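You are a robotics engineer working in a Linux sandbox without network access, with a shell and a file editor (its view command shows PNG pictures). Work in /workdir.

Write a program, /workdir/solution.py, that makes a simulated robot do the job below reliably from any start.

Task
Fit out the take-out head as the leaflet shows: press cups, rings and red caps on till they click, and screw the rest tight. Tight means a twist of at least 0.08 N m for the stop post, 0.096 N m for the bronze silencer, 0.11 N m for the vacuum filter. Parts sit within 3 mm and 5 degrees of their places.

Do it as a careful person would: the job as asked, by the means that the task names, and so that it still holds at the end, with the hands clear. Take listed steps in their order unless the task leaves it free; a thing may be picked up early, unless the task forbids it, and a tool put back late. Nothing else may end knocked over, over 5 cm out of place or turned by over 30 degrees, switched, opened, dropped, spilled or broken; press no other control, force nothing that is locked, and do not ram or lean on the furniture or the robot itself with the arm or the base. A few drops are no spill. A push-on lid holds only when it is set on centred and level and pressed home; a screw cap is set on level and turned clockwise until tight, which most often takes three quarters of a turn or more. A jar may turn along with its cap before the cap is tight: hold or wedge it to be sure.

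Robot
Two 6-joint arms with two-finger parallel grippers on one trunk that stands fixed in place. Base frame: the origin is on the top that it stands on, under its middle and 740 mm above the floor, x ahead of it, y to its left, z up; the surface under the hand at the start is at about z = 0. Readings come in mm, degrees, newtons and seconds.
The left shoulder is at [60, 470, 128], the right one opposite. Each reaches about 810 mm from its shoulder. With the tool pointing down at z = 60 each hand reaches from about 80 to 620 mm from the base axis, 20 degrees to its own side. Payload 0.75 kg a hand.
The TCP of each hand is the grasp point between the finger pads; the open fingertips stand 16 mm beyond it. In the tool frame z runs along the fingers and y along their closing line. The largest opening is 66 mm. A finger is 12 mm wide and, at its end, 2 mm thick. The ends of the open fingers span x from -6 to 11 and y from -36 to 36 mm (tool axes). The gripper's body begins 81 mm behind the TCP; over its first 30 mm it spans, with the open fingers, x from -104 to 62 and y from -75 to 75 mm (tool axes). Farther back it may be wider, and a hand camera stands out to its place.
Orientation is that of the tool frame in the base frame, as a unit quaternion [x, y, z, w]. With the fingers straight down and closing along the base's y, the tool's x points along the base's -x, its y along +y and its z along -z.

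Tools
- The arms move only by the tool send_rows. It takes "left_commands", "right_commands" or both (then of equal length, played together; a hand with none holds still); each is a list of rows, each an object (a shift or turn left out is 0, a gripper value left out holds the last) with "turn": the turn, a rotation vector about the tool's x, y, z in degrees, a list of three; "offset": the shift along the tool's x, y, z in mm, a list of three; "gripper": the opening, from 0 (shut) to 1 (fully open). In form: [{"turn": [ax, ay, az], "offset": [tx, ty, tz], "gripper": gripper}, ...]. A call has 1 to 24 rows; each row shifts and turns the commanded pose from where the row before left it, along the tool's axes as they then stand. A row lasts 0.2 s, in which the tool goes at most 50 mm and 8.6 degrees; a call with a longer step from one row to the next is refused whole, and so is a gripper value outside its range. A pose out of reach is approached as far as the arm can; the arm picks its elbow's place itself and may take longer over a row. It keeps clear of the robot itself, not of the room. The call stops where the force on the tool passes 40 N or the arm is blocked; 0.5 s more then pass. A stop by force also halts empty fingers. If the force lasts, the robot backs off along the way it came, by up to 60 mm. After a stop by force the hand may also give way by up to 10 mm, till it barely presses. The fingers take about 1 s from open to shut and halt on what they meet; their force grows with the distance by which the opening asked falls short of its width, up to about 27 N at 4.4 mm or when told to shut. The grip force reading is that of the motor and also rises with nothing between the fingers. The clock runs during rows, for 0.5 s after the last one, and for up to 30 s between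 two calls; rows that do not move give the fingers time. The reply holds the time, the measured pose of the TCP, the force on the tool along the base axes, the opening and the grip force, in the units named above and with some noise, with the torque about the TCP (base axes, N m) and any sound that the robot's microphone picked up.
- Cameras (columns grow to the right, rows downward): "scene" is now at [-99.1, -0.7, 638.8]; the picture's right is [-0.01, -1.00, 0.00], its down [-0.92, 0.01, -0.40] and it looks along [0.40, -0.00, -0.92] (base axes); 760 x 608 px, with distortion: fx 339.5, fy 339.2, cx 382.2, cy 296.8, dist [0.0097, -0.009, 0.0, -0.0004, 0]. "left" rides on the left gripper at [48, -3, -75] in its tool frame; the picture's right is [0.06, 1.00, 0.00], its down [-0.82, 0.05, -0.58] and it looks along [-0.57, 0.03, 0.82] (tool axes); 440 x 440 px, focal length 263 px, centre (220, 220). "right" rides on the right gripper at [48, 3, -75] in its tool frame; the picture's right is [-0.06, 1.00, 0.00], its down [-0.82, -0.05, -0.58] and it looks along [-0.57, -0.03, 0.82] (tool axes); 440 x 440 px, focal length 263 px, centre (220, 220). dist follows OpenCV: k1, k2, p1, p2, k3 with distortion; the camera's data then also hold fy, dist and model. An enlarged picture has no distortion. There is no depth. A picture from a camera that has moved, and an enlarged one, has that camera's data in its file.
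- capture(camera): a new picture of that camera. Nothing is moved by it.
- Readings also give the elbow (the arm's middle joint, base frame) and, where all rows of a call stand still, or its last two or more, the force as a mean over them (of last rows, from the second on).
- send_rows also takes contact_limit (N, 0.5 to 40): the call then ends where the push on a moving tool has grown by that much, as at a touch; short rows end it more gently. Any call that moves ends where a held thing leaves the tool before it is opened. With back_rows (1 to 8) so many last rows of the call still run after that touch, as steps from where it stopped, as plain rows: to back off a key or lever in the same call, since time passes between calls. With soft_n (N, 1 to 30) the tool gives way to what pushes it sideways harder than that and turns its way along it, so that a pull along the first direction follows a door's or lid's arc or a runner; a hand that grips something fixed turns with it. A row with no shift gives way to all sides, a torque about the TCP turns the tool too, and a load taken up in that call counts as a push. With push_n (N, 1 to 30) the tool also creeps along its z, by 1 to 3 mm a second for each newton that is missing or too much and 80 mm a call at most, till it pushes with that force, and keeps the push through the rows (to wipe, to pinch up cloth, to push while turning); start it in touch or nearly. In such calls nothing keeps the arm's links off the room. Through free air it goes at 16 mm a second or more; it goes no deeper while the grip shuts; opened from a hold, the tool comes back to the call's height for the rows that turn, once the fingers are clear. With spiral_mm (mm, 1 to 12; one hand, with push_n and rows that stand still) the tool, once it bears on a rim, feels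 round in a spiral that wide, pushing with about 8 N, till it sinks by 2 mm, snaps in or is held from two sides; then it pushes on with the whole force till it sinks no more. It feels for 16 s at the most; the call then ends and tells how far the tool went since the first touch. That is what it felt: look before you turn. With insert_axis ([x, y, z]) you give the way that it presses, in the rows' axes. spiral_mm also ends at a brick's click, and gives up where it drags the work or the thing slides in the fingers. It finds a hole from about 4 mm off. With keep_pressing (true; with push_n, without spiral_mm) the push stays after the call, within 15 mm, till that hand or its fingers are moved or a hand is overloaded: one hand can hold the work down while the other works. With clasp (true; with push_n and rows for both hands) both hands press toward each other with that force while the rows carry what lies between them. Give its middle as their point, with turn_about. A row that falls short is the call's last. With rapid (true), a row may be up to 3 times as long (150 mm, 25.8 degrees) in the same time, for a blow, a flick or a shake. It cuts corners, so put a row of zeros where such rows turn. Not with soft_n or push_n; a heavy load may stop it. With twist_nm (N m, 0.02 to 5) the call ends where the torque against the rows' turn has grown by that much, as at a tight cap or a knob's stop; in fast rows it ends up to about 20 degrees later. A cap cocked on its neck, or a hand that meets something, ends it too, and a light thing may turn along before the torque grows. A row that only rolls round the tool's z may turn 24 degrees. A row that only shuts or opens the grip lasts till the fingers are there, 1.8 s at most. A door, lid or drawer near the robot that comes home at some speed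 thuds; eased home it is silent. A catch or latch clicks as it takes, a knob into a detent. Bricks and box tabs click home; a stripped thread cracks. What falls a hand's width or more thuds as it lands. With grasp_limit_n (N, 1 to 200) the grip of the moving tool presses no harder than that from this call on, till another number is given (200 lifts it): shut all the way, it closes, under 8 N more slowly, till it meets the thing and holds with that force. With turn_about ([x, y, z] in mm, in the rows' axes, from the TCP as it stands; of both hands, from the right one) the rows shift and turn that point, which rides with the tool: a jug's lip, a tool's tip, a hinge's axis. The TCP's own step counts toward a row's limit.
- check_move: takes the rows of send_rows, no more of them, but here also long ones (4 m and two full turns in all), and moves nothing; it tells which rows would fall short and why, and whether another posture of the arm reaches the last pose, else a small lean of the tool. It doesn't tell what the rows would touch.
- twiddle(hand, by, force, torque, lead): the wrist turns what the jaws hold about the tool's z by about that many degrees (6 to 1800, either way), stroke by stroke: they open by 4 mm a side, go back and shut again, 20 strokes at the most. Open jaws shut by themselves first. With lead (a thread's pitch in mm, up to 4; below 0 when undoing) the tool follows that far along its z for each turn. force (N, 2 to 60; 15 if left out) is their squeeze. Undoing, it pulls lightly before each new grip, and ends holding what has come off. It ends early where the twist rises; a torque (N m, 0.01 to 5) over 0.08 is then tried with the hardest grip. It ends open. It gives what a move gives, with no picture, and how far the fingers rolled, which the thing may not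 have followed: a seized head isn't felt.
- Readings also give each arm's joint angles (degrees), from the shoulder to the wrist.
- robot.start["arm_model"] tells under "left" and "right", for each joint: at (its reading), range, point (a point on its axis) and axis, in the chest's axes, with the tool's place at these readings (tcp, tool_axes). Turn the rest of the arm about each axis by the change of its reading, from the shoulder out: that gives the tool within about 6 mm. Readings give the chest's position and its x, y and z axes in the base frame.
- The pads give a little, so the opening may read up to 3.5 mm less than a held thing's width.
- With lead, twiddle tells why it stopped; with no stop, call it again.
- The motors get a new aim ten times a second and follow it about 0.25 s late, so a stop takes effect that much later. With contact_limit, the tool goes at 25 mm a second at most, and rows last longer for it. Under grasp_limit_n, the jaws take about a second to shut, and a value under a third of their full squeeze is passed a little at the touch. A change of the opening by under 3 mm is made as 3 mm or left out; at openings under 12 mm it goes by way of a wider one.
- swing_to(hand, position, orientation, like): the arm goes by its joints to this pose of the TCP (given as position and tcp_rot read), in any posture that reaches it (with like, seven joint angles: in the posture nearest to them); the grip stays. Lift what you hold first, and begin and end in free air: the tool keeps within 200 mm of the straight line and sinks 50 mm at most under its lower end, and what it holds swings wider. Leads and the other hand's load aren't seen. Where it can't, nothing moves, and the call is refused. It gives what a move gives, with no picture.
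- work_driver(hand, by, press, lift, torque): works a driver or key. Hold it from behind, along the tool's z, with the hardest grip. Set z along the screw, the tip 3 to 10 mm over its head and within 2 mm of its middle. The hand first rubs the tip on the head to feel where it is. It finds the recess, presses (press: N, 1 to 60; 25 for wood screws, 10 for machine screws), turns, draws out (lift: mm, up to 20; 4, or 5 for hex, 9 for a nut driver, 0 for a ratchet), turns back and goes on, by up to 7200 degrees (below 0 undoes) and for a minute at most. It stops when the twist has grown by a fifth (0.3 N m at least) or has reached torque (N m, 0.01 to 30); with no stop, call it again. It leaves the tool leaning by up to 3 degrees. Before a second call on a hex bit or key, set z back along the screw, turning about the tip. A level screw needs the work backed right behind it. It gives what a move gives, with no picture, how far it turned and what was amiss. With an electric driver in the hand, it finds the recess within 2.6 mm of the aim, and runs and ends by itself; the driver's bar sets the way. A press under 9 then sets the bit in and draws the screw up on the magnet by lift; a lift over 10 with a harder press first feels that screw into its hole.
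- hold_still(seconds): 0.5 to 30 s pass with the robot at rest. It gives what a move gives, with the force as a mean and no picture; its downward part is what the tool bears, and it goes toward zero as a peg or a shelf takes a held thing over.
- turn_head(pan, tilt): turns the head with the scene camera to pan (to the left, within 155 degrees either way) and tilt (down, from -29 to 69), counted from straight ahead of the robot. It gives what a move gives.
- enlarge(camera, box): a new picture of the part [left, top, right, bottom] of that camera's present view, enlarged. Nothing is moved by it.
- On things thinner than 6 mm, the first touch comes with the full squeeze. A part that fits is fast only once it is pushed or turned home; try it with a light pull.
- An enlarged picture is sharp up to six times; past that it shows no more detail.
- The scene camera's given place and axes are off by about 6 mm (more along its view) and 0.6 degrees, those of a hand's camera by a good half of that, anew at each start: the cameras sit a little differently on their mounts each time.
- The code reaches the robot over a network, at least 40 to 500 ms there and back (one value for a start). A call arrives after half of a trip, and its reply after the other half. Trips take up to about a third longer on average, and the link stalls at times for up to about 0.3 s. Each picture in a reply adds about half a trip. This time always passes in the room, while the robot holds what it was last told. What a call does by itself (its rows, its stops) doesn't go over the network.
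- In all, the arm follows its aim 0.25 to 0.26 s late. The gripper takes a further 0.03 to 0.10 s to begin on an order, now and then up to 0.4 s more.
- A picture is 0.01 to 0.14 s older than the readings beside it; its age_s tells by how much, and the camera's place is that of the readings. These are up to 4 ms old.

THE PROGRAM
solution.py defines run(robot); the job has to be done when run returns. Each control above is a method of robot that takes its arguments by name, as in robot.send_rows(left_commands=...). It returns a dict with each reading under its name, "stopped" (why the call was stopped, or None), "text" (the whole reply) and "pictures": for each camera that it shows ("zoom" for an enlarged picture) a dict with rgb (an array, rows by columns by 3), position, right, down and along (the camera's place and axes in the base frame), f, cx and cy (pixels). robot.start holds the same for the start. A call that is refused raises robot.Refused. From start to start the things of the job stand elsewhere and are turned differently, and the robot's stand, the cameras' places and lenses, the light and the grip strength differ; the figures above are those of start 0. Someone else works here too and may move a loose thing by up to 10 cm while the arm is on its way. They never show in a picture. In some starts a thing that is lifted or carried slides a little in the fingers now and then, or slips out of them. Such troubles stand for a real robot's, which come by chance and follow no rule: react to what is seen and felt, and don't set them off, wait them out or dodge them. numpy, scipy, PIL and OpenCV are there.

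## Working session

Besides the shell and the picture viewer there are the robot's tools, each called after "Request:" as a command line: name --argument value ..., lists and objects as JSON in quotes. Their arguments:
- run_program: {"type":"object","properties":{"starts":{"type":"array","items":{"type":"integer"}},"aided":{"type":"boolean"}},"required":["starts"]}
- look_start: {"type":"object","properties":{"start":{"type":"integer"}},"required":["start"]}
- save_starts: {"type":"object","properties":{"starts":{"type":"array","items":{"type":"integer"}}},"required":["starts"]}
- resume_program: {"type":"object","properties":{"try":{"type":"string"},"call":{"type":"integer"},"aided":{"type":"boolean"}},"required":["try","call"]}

Start 0 reads:
t: 0.0
left_position: [301.9, 333.8, 329.8]
left_tcp_rot: [0.0, 1.0, 0.003, -0.004]
left_force: [0.3, -0.8, 0.1]
left_ft_torque: [0.01, -0.04, 0.01]
left_grip_width: 65.9
left_grip_force: 0.0
left_joint angles: [29.4, -12.1, 0.0, 83.5, 0.0, 109.2, 29.3]
left_elbow: [56.0, 471.9, 433.8]
right_position: [289.6, -17.8, 227.9]
right_tcp_rot: [-0.001, 1.0, -0.007, -0.003]
right_force: [-0.3, 0.1, -0.5]
right_ft_torque: [0.0, 0.01, 0.04]
right_grip_width: 65.9
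right_grip_force: 0.1
right_joint angles: [63.1, 36.0, 0.0, 36.2, 0.0, 108.7, 63.0]
right_elbow: [162.1, -270.1, 335.9]
chest position: [0.1, 0.0, 127.9]
chest axes: [[1.0, 0.0004, 0.0], [-0.0004, 1.0, 0.0], [0.0, 0.0, 1.0]]
head pan, tilt: [-0.7, 66.7]
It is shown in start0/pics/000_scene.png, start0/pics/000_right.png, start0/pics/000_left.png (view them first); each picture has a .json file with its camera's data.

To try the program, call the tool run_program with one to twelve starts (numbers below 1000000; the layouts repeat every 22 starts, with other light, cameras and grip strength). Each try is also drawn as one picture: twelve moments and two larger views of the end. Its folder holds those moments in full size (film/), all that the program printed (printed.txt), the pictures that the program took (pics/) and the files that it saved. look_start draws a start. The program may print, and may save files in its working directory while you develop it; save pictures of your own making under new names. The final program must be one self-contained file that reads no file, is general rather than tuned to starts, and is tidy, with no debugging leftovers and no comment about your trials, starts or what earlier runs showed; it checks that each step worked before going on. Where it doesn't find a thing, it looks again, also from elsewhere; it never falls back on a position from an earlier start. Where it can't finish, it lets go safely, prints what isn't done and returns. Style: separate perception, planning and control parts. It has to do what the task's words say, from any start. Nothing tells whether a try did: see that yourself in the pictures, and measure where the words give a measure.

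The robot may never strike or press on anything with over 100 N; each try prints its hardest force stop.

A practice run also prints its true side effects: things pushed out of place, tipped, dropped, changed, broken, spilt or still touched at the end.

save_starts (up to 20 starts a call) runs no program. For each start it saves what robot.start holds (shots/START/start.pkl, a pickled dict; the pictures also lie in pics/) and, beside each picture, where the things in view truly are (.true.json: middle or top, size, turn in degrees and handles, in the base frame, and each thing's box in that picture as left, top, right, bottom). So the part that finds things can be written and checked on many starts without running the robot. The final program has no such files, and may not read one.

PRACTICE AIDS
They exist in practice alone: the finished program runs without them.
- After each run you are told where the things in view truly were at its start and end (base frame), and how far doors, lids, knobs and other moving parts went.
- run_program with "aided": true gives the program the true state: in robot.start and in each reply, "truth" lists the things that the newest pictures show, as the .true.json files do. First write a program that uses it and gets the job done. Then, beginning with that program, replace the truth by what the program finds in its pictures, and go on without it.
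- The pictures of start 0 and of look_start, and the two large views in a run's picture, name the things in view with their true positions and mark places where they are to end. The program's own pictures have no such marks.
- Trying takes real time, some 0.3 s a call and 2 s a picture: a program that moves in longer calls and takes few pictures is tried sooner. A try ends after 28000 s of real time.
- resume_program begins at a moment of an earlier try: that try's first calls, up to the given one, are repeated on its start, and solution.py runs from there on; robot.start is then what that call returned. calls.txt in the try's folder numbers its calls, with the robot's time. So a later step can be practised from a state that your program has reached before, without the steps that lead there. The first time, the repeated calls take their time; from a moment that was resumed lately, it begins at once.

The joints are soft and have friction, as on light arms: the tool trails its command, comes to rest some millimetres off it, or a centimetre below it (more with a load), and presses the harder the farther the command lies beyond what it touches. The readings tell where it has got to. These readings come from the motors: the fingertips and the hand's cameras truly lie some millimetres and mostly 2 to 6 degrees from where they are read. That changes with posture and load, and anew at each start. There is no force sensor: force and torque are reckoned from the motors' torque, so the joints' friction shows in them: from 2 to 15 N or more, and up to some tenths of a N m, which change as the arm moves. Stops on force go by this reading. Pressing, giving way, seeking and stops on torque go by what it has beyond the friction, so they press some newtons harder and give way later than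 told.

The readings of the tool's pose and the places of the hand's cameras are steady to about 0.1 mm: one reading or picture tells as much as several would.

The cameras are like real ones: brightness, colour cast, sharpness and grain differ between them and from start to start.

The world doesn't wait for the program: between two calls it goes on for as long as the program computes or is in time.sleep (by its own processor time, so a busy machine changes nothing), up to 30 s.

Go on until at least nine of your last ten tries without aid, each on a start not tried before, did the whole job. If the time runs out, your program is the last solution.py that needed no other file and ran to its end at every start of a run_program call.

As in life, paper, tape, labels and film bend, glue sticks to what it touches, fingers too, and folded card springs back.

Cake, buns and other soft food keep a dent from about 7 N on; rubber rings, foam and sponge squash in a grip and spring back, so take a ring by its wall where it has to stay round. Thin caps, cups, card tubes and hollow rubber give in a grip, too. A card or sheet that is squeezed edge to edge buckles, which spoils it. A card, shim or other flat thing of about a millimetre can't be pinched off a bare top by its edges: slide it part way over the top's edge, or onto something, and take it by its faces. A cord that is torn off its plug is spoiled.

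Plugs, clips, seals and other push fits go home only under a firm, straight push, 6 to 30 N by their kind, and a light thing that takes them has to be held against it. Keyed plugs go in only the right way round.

```bash
cd /workdir; ls -laR . | head -50; cat start0/pics/*.json; nproc; free -g; python3 -c "import cv2, scipy, numpy; print(cv2.__version__, scipy.__version__, numpy.__version__)"
```

```text
.:
total 16
drwxr-xr-x  4 agent agent 4096 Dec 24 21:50 .
drwxr-xr-x 22 root  root  4096 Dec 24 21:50 ..
drwxr-xr-x  2 agent agent 4096 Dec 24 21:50 pics
drwxr-xr-x  3 agent agent 4096 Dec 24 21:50 start0

./pics:
total 8
drwxr-xr-x 2 agent agent 4096 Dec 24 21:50 .
drwxr-xr-x 4 agent agent 4096 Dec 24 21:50 ..

./start0:
total 12
drwxr-xr-x 3 agent agent 4096 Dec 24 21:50 .
drwxr-xr-x 4 agent agent 4096 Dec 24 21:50 ..
drwxr-xr-x 2 agent agent 4096 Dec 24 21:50 pics

./start0/pics:
total 1084
drwxr-xr-x 2 agent agent   4096 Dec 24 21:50 .
drwxr-xr-x 3 agent agent   4096 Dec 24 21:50 ..
-rw-r--r-- 1 agent agent    194 Jan  1  1970 000_left.json
-rw-r--r-- 1 agent agent 245726 Jan  1  1970 000_left.png
-rw-r--r-- 1 agent agent    197 Jan  1  1970 000_right.json
-rw-r--r-- 1 agent agent 264539 Jan  1  1970 000_right.png
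-rw-r--r-- 1 agent agent    268 Jan  1  1970 000_scene.json
-rw-r--r-- 1 agent agent 577526 Jan  1  1970 000_scene.png
{"position": [253.9, 330.3, 404.3], "right": [-0.0593, 0.9983, 0.0048], "down": [0.8217, 0.046, 0.5682], "along": [0.5669, 0.0377, -0.8229], "f": 262.9, "cx": 220.0, "cy": 220.0, "age_s": 0.041}{"position": [243.1, -13.2, 303.5], "right": [0.0578, 0.9982, -0.0142], "down": [0.8209, -0.0394, 0.5697], "along": [0.5681, -0.0446, -0.8218], "f": 262.9, "cx": 220.0, "cy": 220.0, "age_s": 0.029}{"position": [-99.1, -0.7, 638.8], "right": [-0.0118, -0.9999, 0.0], "down": [-0.9186, 0.0108, -0.395], "along": [0.395, -0.0046, -0.9187], "f": 339.5, "cx": 382.2, "cy": 296.8, "fy": 339.2, "dist": [0.0097, -0.009, 0.0, -0.0004, 0], "model": "radial", "age_s": 0.019}2
               total        used        free      shared  buff/cache   available
Mem:               3           0           3           0           0           3
Swap:              0           0           0
4.12.0 1.16.1 2.3.5
```

View /workdir/start0/pics/000_scene.png

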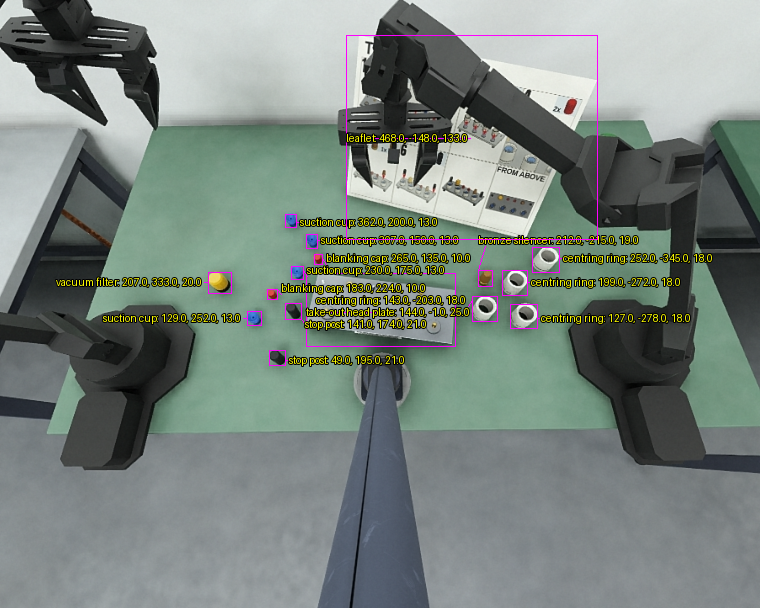

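View /workdir/start0/pics/000_right.png

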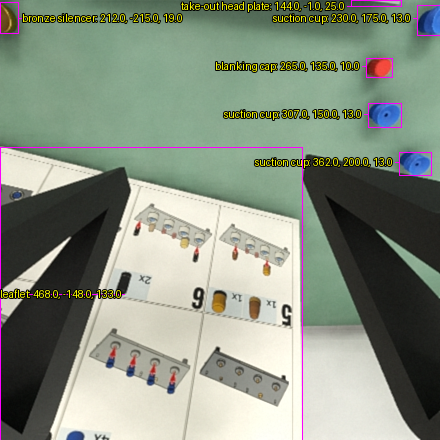

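View /workdir/start0/pics/000_left.png

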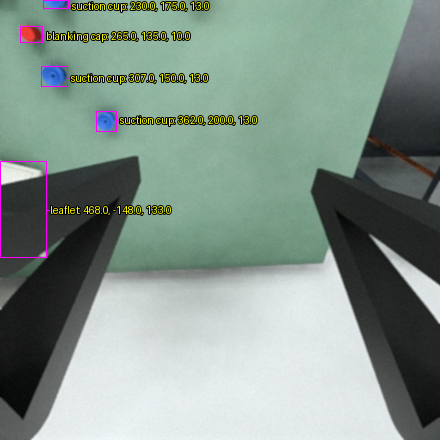

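Request:
save_starts --starts '[0,1,2,3,4,5,6,7,8,9,10,11,12,13,14,15,16,17,18,19]'

```text
shots/0: start.pkl, pics/000_scene.true.json, pics/000_right.true.json, pics/000_left.true.json
shots/1: start.pkl, pics/000_scene.true.json, pics/000_right.true.json, pics/000_left.true.json
shots/2: start.pkl, pics/000_scene.true.json, pics/000_right.true.json, pics/000_left.true.json
shots/3: start.pkl, pics/000_scene.true.json, pics/000_right.true.json, pics/000_left.true.json
shots/4: start.pkl, pics/000_scene.true.json, pics/000_right.true.json, pics/000_left.true.json
shots/5: start.pkl, pics/000_scene.true.json, pics/000_right.true.json, pics/000_left.true.json
shots/6: start.pkl, pics/000_scene.true.json, pics/000_right.true.json, pics/000_left.true.json
shots/7: start.pkl, pics/000_scene.true.json, pics/000_right.true.json, pics/000_left.true.json
shots/8: start.pkl, pics/000_scene.true.json, pics/000_right.true.json, pics/000_left.true.json
shots/9: start.pkl, pics/000_scene.true.json, pics/000_right.true.json, pics/000_left.true.json
shots/10: start.pkl, pics/000_scene.true.json, pics/000_right.true.json, pics/000_left.true.json
shots/11: start.pkl, pics/000_scene.true.json, pics/000_right.true.json, pics/000_left.true.json
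shots/12: start.pkl, pics/000_scene.true.json, pics/000_right.true.json, pics/000_left.true.json
shots/13: start.pkl, pics/000_scene.true.json, pics/000_right.true.json, pics/000_left.true.json
shots/14: start.pkl, pics/000_scene.true.json, pics/000_right.true.json, pics/000_left.true.json
shots/15: start.pkl, pics/000_scene.true.json, pics/000_right.true.json, pics/000_left.true.json
shots/16: start.pkl, pics/000_scene.true.json, pics/000_right.true.json, pics/000_left.true.json
shots/17: start.pkl, pics/000_scene.true.json, pics/000_right.true.json, pics/000_left.true.json
shots/18: start.pkl, pics/000_scene.true.json, pics/000_right.true.json, pics/000_left.true.json
shots/19: start.pkl, pics/000_scene.true.json, pics/000_right.true.json, pics/000_left.true.json
```

Request:
save_starts --starts '[20,21,22,23]'

```text
shots/20: start.pkl, pics/000_scene.true.json, pics/000_right.true.json, pics/000_left.true.json
shots/21: start.pkl, pics/000_scene.true.json, pics/000_right.true.json, pics/000_left.true.json
shots/22: start.pkl, pics/000_scene.true.json, pics/000_right.true.json, pics/000_left.true.json
shots/23: start.pkl, pics/000_scene.true.json, pics/000_right.true.json, pics/000_left.true.json
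```

```bash
cd /workdir; ls shots/0 shots/0/pics; cat shots/0/pics/000_scene.true.json; python3 -c "
import pickle
d=pickle.load(open('shots/0/start.pkl','rb'))
for k,v in d.items():
    if k=='pictures':
        for c,p in v.items(): print(c,{a:(b if a!='rgb' else b.shape) for a,b in p.items()})
    else: print(k,':',v)
"
```

```text
shots/0:
pics
start.pkl

shots/0/pics:
000_left.json
000_left.png
000_left.true.json
000_right.json
000_right.png
000_right.true.json
000_scene.json
000_scene.png
000_scene.true.json
{"time_s": 0.0, "things": [{"name": "take-out head plate", "centre": [144.0, -1.0, 25.0], "size": [280.0, 112.0, 50.0], "yaw": -98.0, "tilt": 0, "foot_top_z": [0.0, 50.0], "box": [306, 273, 455, 346]}, {"name": "suction cup", "centre": [362.0, 200.0, 13.0], "size": [22.0, 22.0, 25.0], "yaw": -55.0, "tilt": 0, "foot_top_z": [0.0, 25.0], "box": [285, 214, 296, 227]}, {"name": "centring ring", "centre": [143.0, -203.0, 18.0], "size": [39.0, 39.0, 36.0], "yaw": -83.0, "tilt": 0, "foot_top_z": [0.0, 36.0], "box": [472, 296, 497, 321]}, {"name": "suction cup", "centre": [129.0, 252.0, 13.0], "size": [22.0, 22.0, 25.0], "yaw": -112.0, "tilt": 0, "foot_top_z": [0.0, 25.0], "box": [247, 311, 261, 325]}, {"name": "centring ring", "centre": [127.0, -278.0, 18.0], "size": [39.0, 39.0, 36.0], "yaw": -79.0, "tilt": 0, "foot_top_z": [0.0, 36.0], "box": [510, 304, 537, 328]}, {"name": "suction cup", "centre": [307.0, 150.0, 13.0], "size": [22.0, 22.0, 25.0], "yaw": -70.0, "tilt": 0, "foot_top_z": [0.0, 25.0], "box": [306, 234, 317, 248]}, {"name": "centring ring", "centre": [199.0, -272.0, 18.0], "size": [39.0, 39.0, 36.0], "yaw": -95.0, "tilt": 0, "foot_top_z": [0.0, 36.0], "box": [502, 270, 527, 295]}, {"name": "suction cup", "centre": [230.0, 175.0, 13.0], "size": [22.0,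 22.0, 25.0], "yaw": -91.0, "tilt": 0, "foot_top_z": [0.0, 25.0], "box": [291, 266, 303, 279]}, {"name": "centring ring", "centre": [252.0, -345.0, 18.0], "size": [39.0, 39.0, 36.0], "yaw": -75.0, "tilt": 0, "foot_top_z": [0.0, 36.0], "box": [532, 247, 559, 272]}, {"name": "blanking cap", "centre": [183.0, 224.0, 10.0], "size": [15.0, 15.0, 20.0], "yaw": -83.0, "tilt": 0, "foot_top_z": [0.0, 20.0], "box": [267, 289, 277, 299]}, {"name": "stop post", "centre": [49.0, 195.0, 21.0], "size": [19.0, 19.0, 42.0], "yaw": -124.0, "tilt": 0, "foot_top_z": [0.0, 42.0], "box": [269, 350, 285, 365]}, {"name": "blanking cap", "centre": [265.0, 135.0, 10.0], "size": [15.0, 15.0, 20.0], "yaw": -91.0, "tilt": 0, "foot_top_z": [0.0, 20.0], "box": [314, 254, 322, 264]}, {"name": "stop post", "centre": [141.0, 174.0, 21.0], "size": [19.0, 19.0, 42.0], "yaw": -116.0, "tilt": 0, "foot_top_z": [0.0, 42.0], "box": [285, 303, 301, 319]}, {"name": "bronze silencer", "centre": [212.0, -215.0, 19.0], "size": [22.0, 22.0, 38.0], "yaw": -57.0, "tilt": 0, "foot_top_z": [0.0, 38.0], "box": [478, 270, 492, 286]}, {"name": "vacuum filter", "centre": [207.0, 333.0, 20.0], "size": [30.0, 30.0, 40.0], "yaw": -93.0, "tilt": 0, "foot_top_z": [0.0, 40.0], "box": [208, 272, 231, 293]}, {"name": "leaflet", "centre": [468.0, -148.0, 133.0], "size": [420.0, 193.0, 265.0], "yaw": -108.0, "tilt": 0, "foot_top_z": [0.0, 265.0], "box": [346, 35, 597, 239]}]}stopped : None
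text : t: 0.0
left_position: [301.9, 333.8, 329.8]
left_tcp_rot: [0.0, 1.0, 0.003, -0.004]
left_force: [0.3, -0.8, 0.1]
left_ft_torque: [0.01, -0.04, 0.01]
left_grip_width: 65.9
left_grip_force: 0.0
left_joint angles: [29.4, -12.1, 0.0, 83.5, 0.0, 109.2, 29.3]
left_elbow: [56.0, 471.9, 433.8]
right_position: [289.6, -17.8, 227.9]
right_tcp_rot: [-0.001, 1.0, -0.007, -0.003]
right_force: [-0.3, 0.1, -0.5]
right_ft_torque: [0.0, 0.01, 0.04]
right_grip_width: 65.9
right_grip_force: 0.1
right_joint angles: [63.1, 36.0, 0.0, 36.2, 0.0, 108.7, 63.0]
right_elbow: [162.1, -270.1, 335.9]
chest position: [0.1, 0.0, 127.9]
chest axes: [[1.0, 0.0004, 0.0], [-0.0004, 1.0, 0.0], [0.0, 0.0, 1.0]]
head pan, tilt: [-0.7, 66.7]
t : 0.0
left_position : [301.9, 333.8, 329.8]
left_tcp_rot : [0.0, 1.0, 0.003, -0.004]
left_force : [0.3, -0.8, 0.1]
left_ft_torque : [0.01, -0.04, 0.01]
left_grip_width : 65.9
left_grip_force : 0.0
left_joint angles : [29.4, -12.1, 0.0, 83.5, 0.0, 109.2, 29.3]
left_elbow : [56.0, 471.9, 433.8]
right_position : [289.6, -17.8, 227.9]
right_tcp_rot : [-0.001, 1.0, -0.007, -0.003]
right_force : [-0.3, 0.1, -0.5]
right_ft_torque : [0.0, 0.01, 0.04]
right_grip_width : 65.9
right_grip_force : 0.1
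right_joint angles : [63.1, 36.0, 0.0, 36.2, 0.0, 108.7, 63.0]
right_elbow : [162.1, -270.1, 335.9]
chest position : [0.1, 0.0, 127.9]
chest axes : [[1.0, 0.0004, 0.0], [-0.0004, 1.0, 0.0], [0.0, 0.0, 1.0]]
head pan, tilt : [-0.7, 66.7]
scene {'position': array([-99.1,  -0.7, 638.8]), 'right': array([-0.0118, -0.9999,  0.    ]), 'down': array([-0.9186,  0.0108, -0.395 ]), 'along': array([ 0.395 , -0.0046, -0.9187]), 'f': 339.5, 'cx': 382.2, 'cy': 296.8, 'fy': 339.2, 'dist': array([ 0.0097, -0.009 ,  0.    , -0.0004,  0.    ]), 'model': 'radial', 'age_s': 0.019, 'rgb': (608, 760, 3)}
right {'position': array([243.1, -13.2, 303.5]), 'right': array([ 0.0578,  0.9982, -0.0142]), 'down': array([ 0.8209, -0.0394,  0.5697]), 'along': array([ 0.5681, -0.0446, -0.8218]), 'f': 262.9, 'cx': 220.0, 'cy': 220.0, 'age_s': 0.029, 'rgb': (440, 440, 3)}
left {'position': array([253.9, 330.3, 404.3]), 'right': array([-0.0593,  0.9983,  0.0048]), 'down': array([0.8217, 0.046 , 0.5682]), 'along': array([ 0.5669,  0.0377, -0.8229]), 'f': 262.9, 'cx': 220.0, 'cy': 220.0, 'age_s': 0.041, 'rgb': (440, 440, 3)}
arm_model : {'left': {'at': [29.42, -12.07, 0.0, 83.46, 0.0, 109.21, 29.3], 'range': [[-175.0, 175.0], [-104.0, 70.0], [0.0, 0.0], [2.0, 178.0], [-175.0, 175.0], [-105.0, 126.0], [-175.0, 175.0]], 'point': [[60.0, 470.0, -48.0], [60.0, 470.0, 0.0], [60.0, 470.0, 0.0], [56.1, 472.2, 305.9], [221.2, 379.1, 369.7], [303.7, 332.5, 401.6], [302.8, 333.1, 296.9]], 'axis': [[0.0, 0.0, -1.0], [0.4912, 0.871, 0.0], [0.0, 0.0, 0.0], [0.4912, 0.871, 0.0], [-0.8255, 0.4655, -0.3191], [0.4912, 0.871, 0.0], [0.0091, -0.0051, 0.9999]], 'slides': [False, False, False, False, False, False, False], 'tcp': [302.0, 333.6, 201.9], 'tool_axes': [[-1.0, 0.0013, 0.0083], [0.0013, 1.0, 0.0051], [-0.0083, 0.0051,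 -1.0]]}, 'right': {'at': [63.07, 35.96, 0.0, 36.24, 0.04, 108.68, 62.95], 'range': [[-175.0, 175.0], [-104.0, 70.0], [0.0, 0.0], [2.0, 178.0], [-175.0, 175.0], [-105.0, 126.0], [-175.0, 175.0]], 'point': [[60.0, -470.0, -48.0], [60.0, -470.0, 0.0], [60.0, -470.0, 0.0], [161.6, -270.0, 207.9], [247.9, -100.2, 269.0], [291.0, -15.3, 299.6], [290.2, -16.7, 194.8]], 'axis': [[0.0, 0.0, 1.0], [-0.8915, 0.453, 0.0], [0.0, 0.0, 0.0], [-0.8915, 0.453, 0.0], [0.4313, 0.8489, 0.3057], [-0.8916, 0.4528, 0.0007], [-0.0075, -0.0133, -0.9999]], 'slides': [False, False, False, False, False, False, False], 'tcp': [289.6, -18.0, 99.9], 'tool_axes': [[-1.0, -0.0013, 0.0068], [-0.0014, 0.9999, -0.0133], [-0.0067, -0.0133, -0.9999]]}}
```

```bash
cd /workdir; mkdir -p v; python3 -c "
import cv2,numpy as np
for g in range(4):
    ims=[cv2.imread(f'shots/{s}/pics/000_scene.png')[0:450] for s in range(g*6,g*6+6)]
    for i,im in enumerate(ims): cv2.putText(im,str(g*6+i),(10,440),0,1,(0,0,255),2)
    cv2.imwrite(f'v/m{g}.png',np.vstack([np.hstack(ims[i:i+2]) for i in (0,2,4)]))
"
```

```text
(no output)
```

View /workdir/v/m0.png

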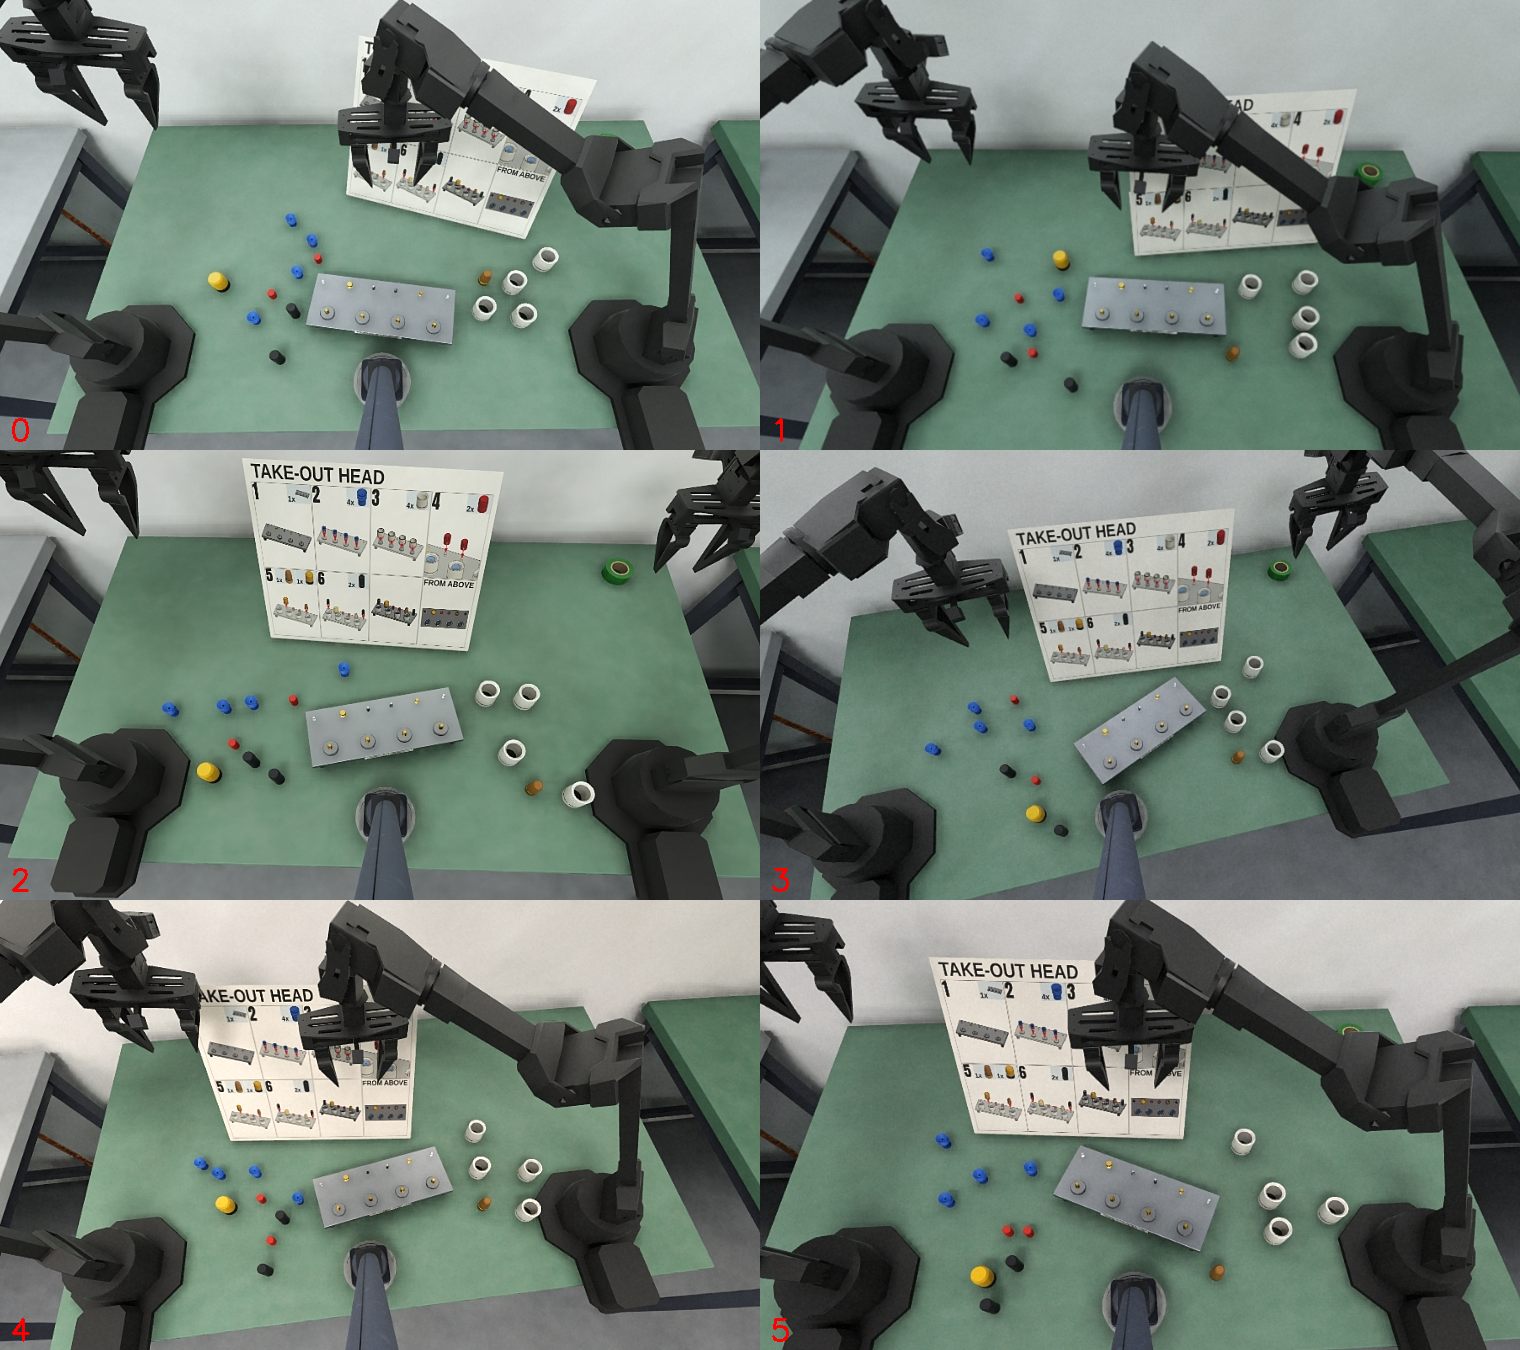

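View /workdir/v/m1.png

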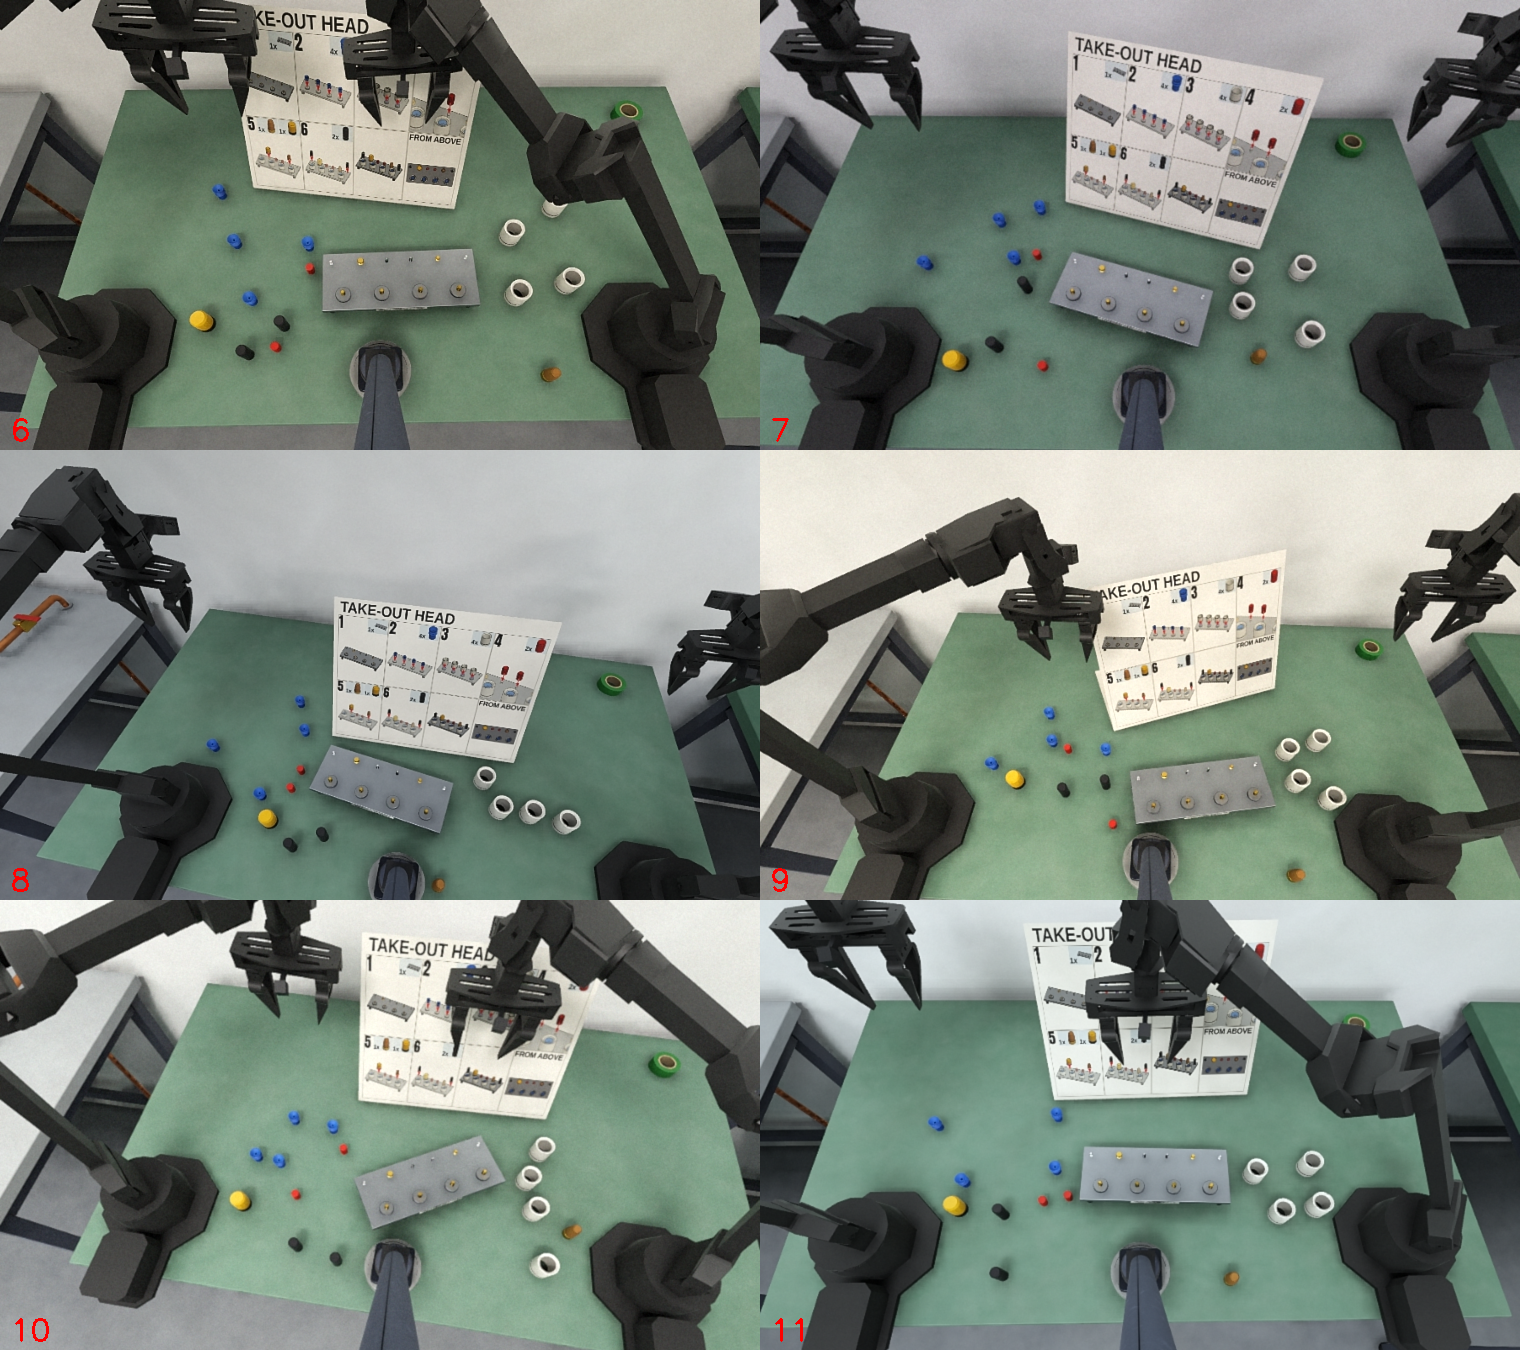

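```bash
cd /workdir; python3 -c "
import json,pickle,numpy as np
from collections import defaultdict
D=defaultdict(list)
for s in range(24):
    t=json.load(open(f'shots/{s}/pics/000_scene.true.json'))['things']
    d=pickle.load(open(f'shots/{s}/start.pkl','rb'))
    names=[x['name'] for x in t]
    pl=[x for x in t if 'plate' in x['name']][0]; lf=[x for x in t if 'leaf' in x['name']][0]
    print(s,len(t),pl['centre'],pl['yaw'],pl['size'],'leaf',lf['centre'],lf['yaw'],'L',d['left_position'],'R',d['right_position'],d['head pan, tilt'])
    for x in t: D[x['name']].append(x['centre']+x['size']+[x['tilt']])
for k,v in D.items():
    v=np.array(v); print(k,len(v),v.min(0),v.max(0))
"
```

```text
0 16 [144.0, -1.0, 25.0] -98.0 [280.0, 112.0, 50.0] leaf [468.0, -148.0, 133.0] -108.0 L [301.9, 333.8, 329.8] R [289.6, -17.8, 227.9] [-0.7, 66.7]
1 16 [197.0, -23.0, 25.0] -93.0 [280.0, 112.0, 50.0] leaf [446.0, -180.0, 133.0] -85.0 L [360.9, 323.0, 255.7] R [290.6, -4.3, 229.8] [0.3, 63.2]Traceback (most recent call last):
  File "<string>", line 9, in <module>
    pl=[x for x in t if 'plate' in x['name']][0]; lf=[x for x in t if 'leaf' in x['name']][0]
                                                     ~~~~~~~~~~~~~~~~~~~~~~~~~~~~~~~~~~~~~^^^
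IndexError: list index out of range
```

```bash
cd /workdir; python3 -c "
import json,pickle,numpy as np
from collections import defaultdict
D=defaultdict(list)
for s in range(24):
    t=json.load(open(f'shots/{s}/pics/000_scene.true.json'))['things']
    d=pickle.load(open(f'shots/{s}/start.pkl','rb'))
    names=[x['name'] for x in t]
    pl=[x for x in t if 'plate' in x['name']][0]; lf=([x for x in t if 'leaf' in x['name']]+[dict(centre=None,yaw=None)])[0]
    print(s,len(t),pl['centre'],pl['yaw'],'leaf',lf['centre'],lf['yaw'],'L',d['left_position'],'R',d['right_position'],d['head pan, tilt'])
    for x in t: D[x['name']].append(x['centre']+x['size']+[x['tilt']])
for k,v in D.items():
    v=np.array(v); print(k,len(v),v.min(0),v.max(0))
import matplotlib
"; pip list 2>/dev/null | head -60; which gcc g++ cc
```

```text
0 16 [144.0, -1.0, 25.0] -98.0 leaf [468.0, -148.0, 133.0] -108.0 L [301.9, 333.8, 329.8] R [289.6, -17.8, 227.9] [-0.7, 66.7]
1 16 [197.0, -23.0, 25.0] -93.0 leaf [446.0, -180.0, 133.0] -85.0 L [360.9, 323.0, 255.7] R [290.6, -4.3, 229.8] [0.3, 63.2]
2 16 [171.0, 8.0, 25.0] -78.0 leaf None None L [301.7, 356.1, 331.0] R [395.7, -470.4, 204.5] [0.9, 68.8]
3 16 [180.0, -80.0, 25.0] -66.0 leaf None None L [317.5, 157.7, 230.5] R [396.1, -469.4, 226.6] [-12.6, 68.8]
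4 16 [169.0, -45.0, 25.0] -80.0 leaf [409.0, 73.0, 133.0] -96.0 L [358.9, 277.5, 255.2] R [289.9, -17.3, 227.8] [-6.6, 68.8]
5 16 [191.0, -12.0, 25.0] -115.0 leaf [436.0, 90.0, 133.0] -95.0 L [356.9, 395.3, 297.1] R [289.7, -16.8, 228.3] [-2.9, 65.3]
6 16 [166.0, -37.0, 25.0] -88.0 leaf [456.0, 39.0, 133.0] -98.0 L [290.2, 203.9, 295.6] R [352.8, -36.6, 228.7] [-1.2, 68.8]
7 16 [179.0, 25.0, 25.0] -107.0 leaf None None L [332.3, 352.8, 283.9] R [396.0, -470.2, 204.2] [0.8, 65.9]
8 16 [179.0, 61.0, 25.0] -99.0 leaf None None L [324.0, 478.4, 266.4] R [396.2, -469.6, 204.9] [11.3, 59.4]
9 16 [148.0, -97.0, 25.0] -80.0 leaf None None L [313.0, 166.1, 230.3] R [396.0, -469.8, 227.7] [3.1, 61.6]
10 16 [183.0, -47.0, 25.0] -60.0 leaf [471.0, -75.0, 133.0] -88.0 L [356.5, 219.0, 231.0] R [341.3, -94.0, 228.9] [8.2, 68.8]
11 16 [185.0, -31.0, 25.0] -92.0 leaf [478.0, -26.0, 133.0] -88.0 L [346.6, 341.7, 277.7] R [290.0, -6.0, 228.6] [-1.0, 68.8]
12 16 [178.0, -86.0, 25.0] -63.0 leaf [472.0, -37.0, 133.0] -104.0 L [353.6, 224.7, 230.0] R [330.0, -128.4, 229.2] [-9.2, 68.8]
13 16 [165.0, -40.0, 25.0] -96.0 leaf [461.0, -2.0, 133.0] -109.0 L [301.9, 186.0, 257.1] R [279.8, -77.3, 274.5] [5.0, 65.0]
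14 16 [163.0, 9.0, 25.0] -92.0 leaf None None L [299.9, 416.6, 261.8] R [395.7, -470.0, 204.4] [-4.4, 68.8]
15 16 [152.0, 2.0, 25.0] -100.0 leaf None None L [287.6, 304.4, 342.4] R [396.0, -469.5, 204.5] [15.6, 66.2]
16 16 [123.0, -40.0, 25.0] -89.0 leaf None None L [386.8, 363.6, 231.2] R [396.1, -469.7, 204.9] [5.2, 68.8]
17 16 [152.0, 3.0, 25.0] -74.0 leaf None None L [397.2, 434.5, 291.6] R [396.1, -470.2, 204.7] [5.8, 68.8]
18 16 [177.0, -12.0, 25.0] -82.0 leaf None None L [269.2, 379.5, 338.8] R [396.1, -469.3, 204.7] [-4.1, 60.9]
19 16 [185.0, 59.0, 25.0] -117.0 leaf None None L [324.5, 475.0, 293.9] R [396.2, -469.6, 205.1] [11.3, 68.8]
20 16 [162.0, -11.0, 25.0] -75.0 leaf [392.0, 66.0, 133.0] -91.0 L [292.7, 298.4, 341.9] R [290.2, -1.4, 228.2] [4.4, 68.8]
21 16 [175.0, -51.0, 25.0] -93.0 leaf [457.0, 44.0, 133.0] -105.0 L [353.8, 223.3, 230.5] R [286.5, -46.5, 266.2] [-10.6, 68.3]
22 16 [144.0, -1.0, 25.0] -98.0 leaf [468.0, -149.0, 133.0] -108.0 L [324.0, 265.5, 296.1] R [290.3, -5.1, 227.8] [-1.9, 68.8]
23 16 [197.0, -23.0, 25.0] -93.0 leaf [447.0, -179.0, 133.0] -85.0 L [282.9, 308.8, 359.6] R [290.8, -2.5, 230.7] [-5.6, 68.8]
take-out head plate 24 [123. -97.  25. 280. 112.  50.   0.] [197.  61.  25. 280. 112.  50.   0.]
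suction cup 96 [120.  81.  13.  22.  22.  25.   0.] [390. 458.  13.  22.  22.  25.   0.]
centring ring 96 [  49. -392.   18.   39.   39.   36.    0.] [ 341. -153.   18.   39.   39.   36.    0.]
blanking cap 48 [48. 77. 10. 15. 15. 20.  0.] [322. 348.  10.  15.  15.  20.   0.]
stop post 48 [-11. 100.  21.  19.  19.  42.   0.] [219. 315.  21.  19.  19.  42.   0.]
bronze silencer 24 [ -31. -328.   19.   22.   22.   38.    0.] [212. -77.  19.  22.  22.  38.   0.]
vacuum filter 24 [ 45. 164.  20.  30.  30.  40.   0.] [308. 382.  20.  30.  30.  40.   0.]
leaflet 13 [ 392. -180.  133.  420.  193.  265.    0.] [478.  90. 133. 420. 193. 265.   0.]
insulating tape 11 [ 580. -570.   10.   62.   62.   19.    0.] [ 580. -470.   10.   62.   62.   19.    0.]Traceback (most recent call last):
  File "<string>", line 14, in <module>
    import matplotlib
ModuleNotFoundError: No module named 'matplotlib'
which: no gcc in (/usr/local/sbin:/usr/local/bin:/usr/sbin:/usr/bin:/sbin:/bin)
which: no g++ in (/usr/local/sbin:/usr/local/bin:/usr/sbin:/usr/bin:/sbin:/bin)
which: no cc in (/usr/local/sbin:/usr/local/bin:/usr/sbin:/usr/bin:/sbin:/bin)
```

Request:
look_start --start 2

```text
t: 0.0
left_position: [301.7, 356.1, 331.0]
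left_tcp_rot: [0.001, 1.0, 0.003, -0.004]
left_force: [0.5, 0.0, -0.7]
left_ft_torque: [0.0, -0.01, 0.03]
left_grip_width: 65.9
left_grip_force: 0.0
left_joint angles: [25.3, -14.0, 0.0, 85.2, 0.0, 109.4, 25.2]
left_elbow: [46.1, 476.1, 434.0]
right_position: [395.7, -470.4, 204.5]
right_tcp_rot: [-0.002, 1.0, -0.001, -0.005]
right_force: [0.4, -0.2, 0.3]
right_ft_torque: [-0.02, -0.04, -0.01]
right_grip_width: 65.9
right_grip_force: 0.1
right_joint angles: [0.0, -3.9, 0.0, 99.1, -0.1, 85.4, -0.2]
right_elbow: [99.1, -469.9, 430.9]
chest position: [-0.0, 0.1, 128.3]
chest axes: [[1.0, 0.0, 0.0], [0.0, 1.0, 0.0], [0.0, 0.0, 1.0]]
head pan, tilt: [0.9, 68.8]
pictures: runs/003_start2/pics/000_scene.png, runs/003_start2/pics/000_right.png, runs/003_start2/pics/000_left.png
```

```bash
cd /workdir; cat > solution.py <<'EOF'
import pickle, numpy as np, cv2
def run(robot):
    def sv(n, r):
        p = r['pictures']
        print(n, list(p), {k:(v if k!='rgb' else v.shape) for k,v in list(p.values())[0].items()})
    r = robot.enlarge(camera='scene', box=[240,5,510,210]); sv('all', r)
    print(r['text'])
    for box in ([250,20,380,125],[370,25,500,130],[255,110,380,205],[365,110,490,205]):
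        r = robot.enlarge(camera='scene', box=box); sv('q', r)
    r = robot.enlarge(camera='scene', box=[300,210,470,340]); sv('plate', r)
    r = robot.enlarge(camera='scene', box=[190,230,310,340]); sv('parts', r)
    r = robot.enlarge(camera='scene', box=[470,225,600,360]); sv('parts', r)
    r = robot.turn_head(pan=0, tilt=35); print(r['text']); sv('head', r)
    r = robot.enlarge(camera='scene', box=[240,200,510,410]); sv('all', r)
    print(robot.start.get('truth'))
    print([a for a in dir(robot)])
EOF
```

```text
(no output)
```

Request:
run_program --starts '[2]' --aided true

```text
start 2: the program crashed; ended at 4 s after 9 calls; force stops 0; side effects: none; picture: runs/004_start2/film.png
truly, at the start (base frame, mm): take-out head plate middle [171.0, 8.0, 25.0], turned -78.0 degrees; suction cup middle [202.0, 422.0, 13.0], turned -80.0 degrees; centring ring middle [126.0, -229.0, 18.0], turned -57.0 degrees; suction cup middle [210.0, 319.0, 13.0], turned -64.0 degrees; centring ring middle [51.0, -339.0, 18.0], turned -58.0 degrees; suction cup middle [220.0, 266.0, 13.0], turned -90.0 degrees; centring ring middle [249.0, -194.0, 18.0], turned -116.0 degrees; suction cup middle [300.0, 90.0, 13.0], turned -115.0 degrees; centring ring middle [244.0, -270.0, 18.0], turned -102.0 degrees; blanking cap middle [135.0, 289.0, 10.0], turned -109.0 degrees; stop post middle [70.0, 197.0, 21.0], turned -116.0 degrees; blanking cap middle [230.0, 187.0, 10.0], turned -123.0 degrees; stop post middle [101.0, 246.0, 21.0], turned -97.0 degrees; bronze silencer middle [62.0, -264.0, 19.0], turned -96.0 degrees; vacuum filter middle [75.0, 319.0, 20.0], turned -96.0 degrees; insulating tape middle [580.0, -520.0, 10.0], turned -90.0 degrees
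truly, at the end (base frame, mm): take-out head plate middle [171.0, 8.0, 25.0], turned -78.0 degrees; suction cup middle [202.0, 422.0, 13.0], turned -80.0 degrees; centring ring middle [126.0, -229.0, 18.0], turned -57.0 degrees; suction cup middle [210.0, 319.0, 13.0], turned -64.0 degrees; centring ring middle [51.0, -339.0, 18.0], turned -58.0 degrees; suction cup middle [220.0, 266.0, 13.0], turned -90.0 degrees; centring ring middle [249.0, -194.0, 18.0], turned -116.0 degrees; suction cup middle [300.0, 90.0, 13.0], turned -115.0 degrees; centring ring middle [244.0, -270.0, 18.0], turned -102.0 degrees; blanking cap middle [135.0, 289.0, 10.0], turned -109.0 degrees; stop post middle [70.0, 197.0, 21.0], turned -116.0 degrees; blanking cap middle [230.0, 187.0, 10.0], turned -123.0 degrees; stop post middle [101.0, 246.0, 21.0], turned -97.0 degrees; bronze silencer middle [62.0, -264.0, 19.0], turned -96.0 degrees; vacuum filter middle [75.0, 319.0, 20.0], turned -96.0 degrees; insulating tape middle [580.0, -520.0, 10.0], turned -90.0 degrees
(607, 760, 3)}
q ['zoom'] {'position': array([-101.9,    0.9,  636.8]), 'right': array([ 0.0152, -0.9999,  0.    ]), 'down': array([-0.9319, -0.0142, -0.3624]), 'along': array([ 0.3623,  0.0055, -0.932 ]), 'f': 2204.1, 'cx': 104.2, 'cy': 1150.2, 'age_s': 0.028, 'rgb': (607, 760, 3)}
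plate ['zoom'] {'position': array([-101.9,    0.9,  636.8]), 'right': array([ 0.0152, -0.9999,  0.    ]), 'down': array([-0.9319, -0.0142, -0.3624]), 'along': array([ 0.3623,  0.0055, -0.932 ]), 'f': 1620.6, 'cx': 367.3, 'cy': 400.8, 'age_s': 0.034, 'rgb': (607, 760, 3)}
parts ['zoom'] {'position': array([-101.9,    0.9,  636.8]), 'right': array([ 0.0152, -0.9999,  0.    ]), 'down': array([-0.9319, -0.0142, -0.3624]), 'along': array([ 0.3623,  0.0055, -0.932 ]), 'f': 1997.5, 'cx': 1107.3, 'cy': 368.4, 'age_s': 0.026, 'rgb': (607, 760, 3)}
parts ['zoom'] {'position': array([-101.9,    0.9,  636.8]), 'right': array([ 0.0152, -0.9999,  0.    ]), 'down': array([-0.9319, -0.0142, -0.3624]), 'along': array([ 0.3623,  0.0055, -0.932 ]), 'f': 1627.1, 'cx': -305.7, 'cy': 322.7, 'age_s': 0.022, 'rgb': (607, 760, 3)}
t: 3.6
left_position: [301.5, 355.8, 331.2]
left_tcp_rot: [0.001, 1.0, 0.001, -0.003]
left_force: [-1.0, 1.1, -3.7]
left_ft_torque: [-0.06, -0.25, 0.02]
left_grip_width: 65.9
left_grip_force: 0.1
left_joint angles: [25.3, -14.0, 0.0, 85.1, 0.1, 109.4, 25.2]
left_elbow: [47.2, 475.9, 434.1]
right_position: [395.8, -470.4, 204.5]
right_tcp_rot: [-0.002, 1.0, -0.001, -0.005]
right_force: [-0.2, 0.2, 0.0]
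right_ft_torque: [0.03, 0.11, -0.02]
right_grip_width: 65.9
right_grip_force: 0.1
right_joint angles: [0.0, -3.9, 0.0, 99.1, -0.1, 85.4, -0.2]
right_elbow: [99.1, -469.9, 430.9]
chest position: [-0.0, 0.1, 128.3]
chest axes: [[1.0, 0.0, 0.0], [0.0, 1.0, 0.0], [0.0, 0.0, 1.0]]
head pan, tilt: [0.0, 35.1]
Traceback (most recent call last):
  File "solution.py", line 13, in run
    r = robot.turn_head(pan=0, tilt=35); print(r['text']); sv('head', r)
                                                           ~~^^^^^^^^^^^
  File "solution.py", line 5, in sv
    print(n, list(p), {k:(v if k!='rgb' else v.shape) for k,v in list(p.values())[0].items()})
                                                                 ~~~~~~~~~~~~~~~~^^^
IndexError: list index out of range
```

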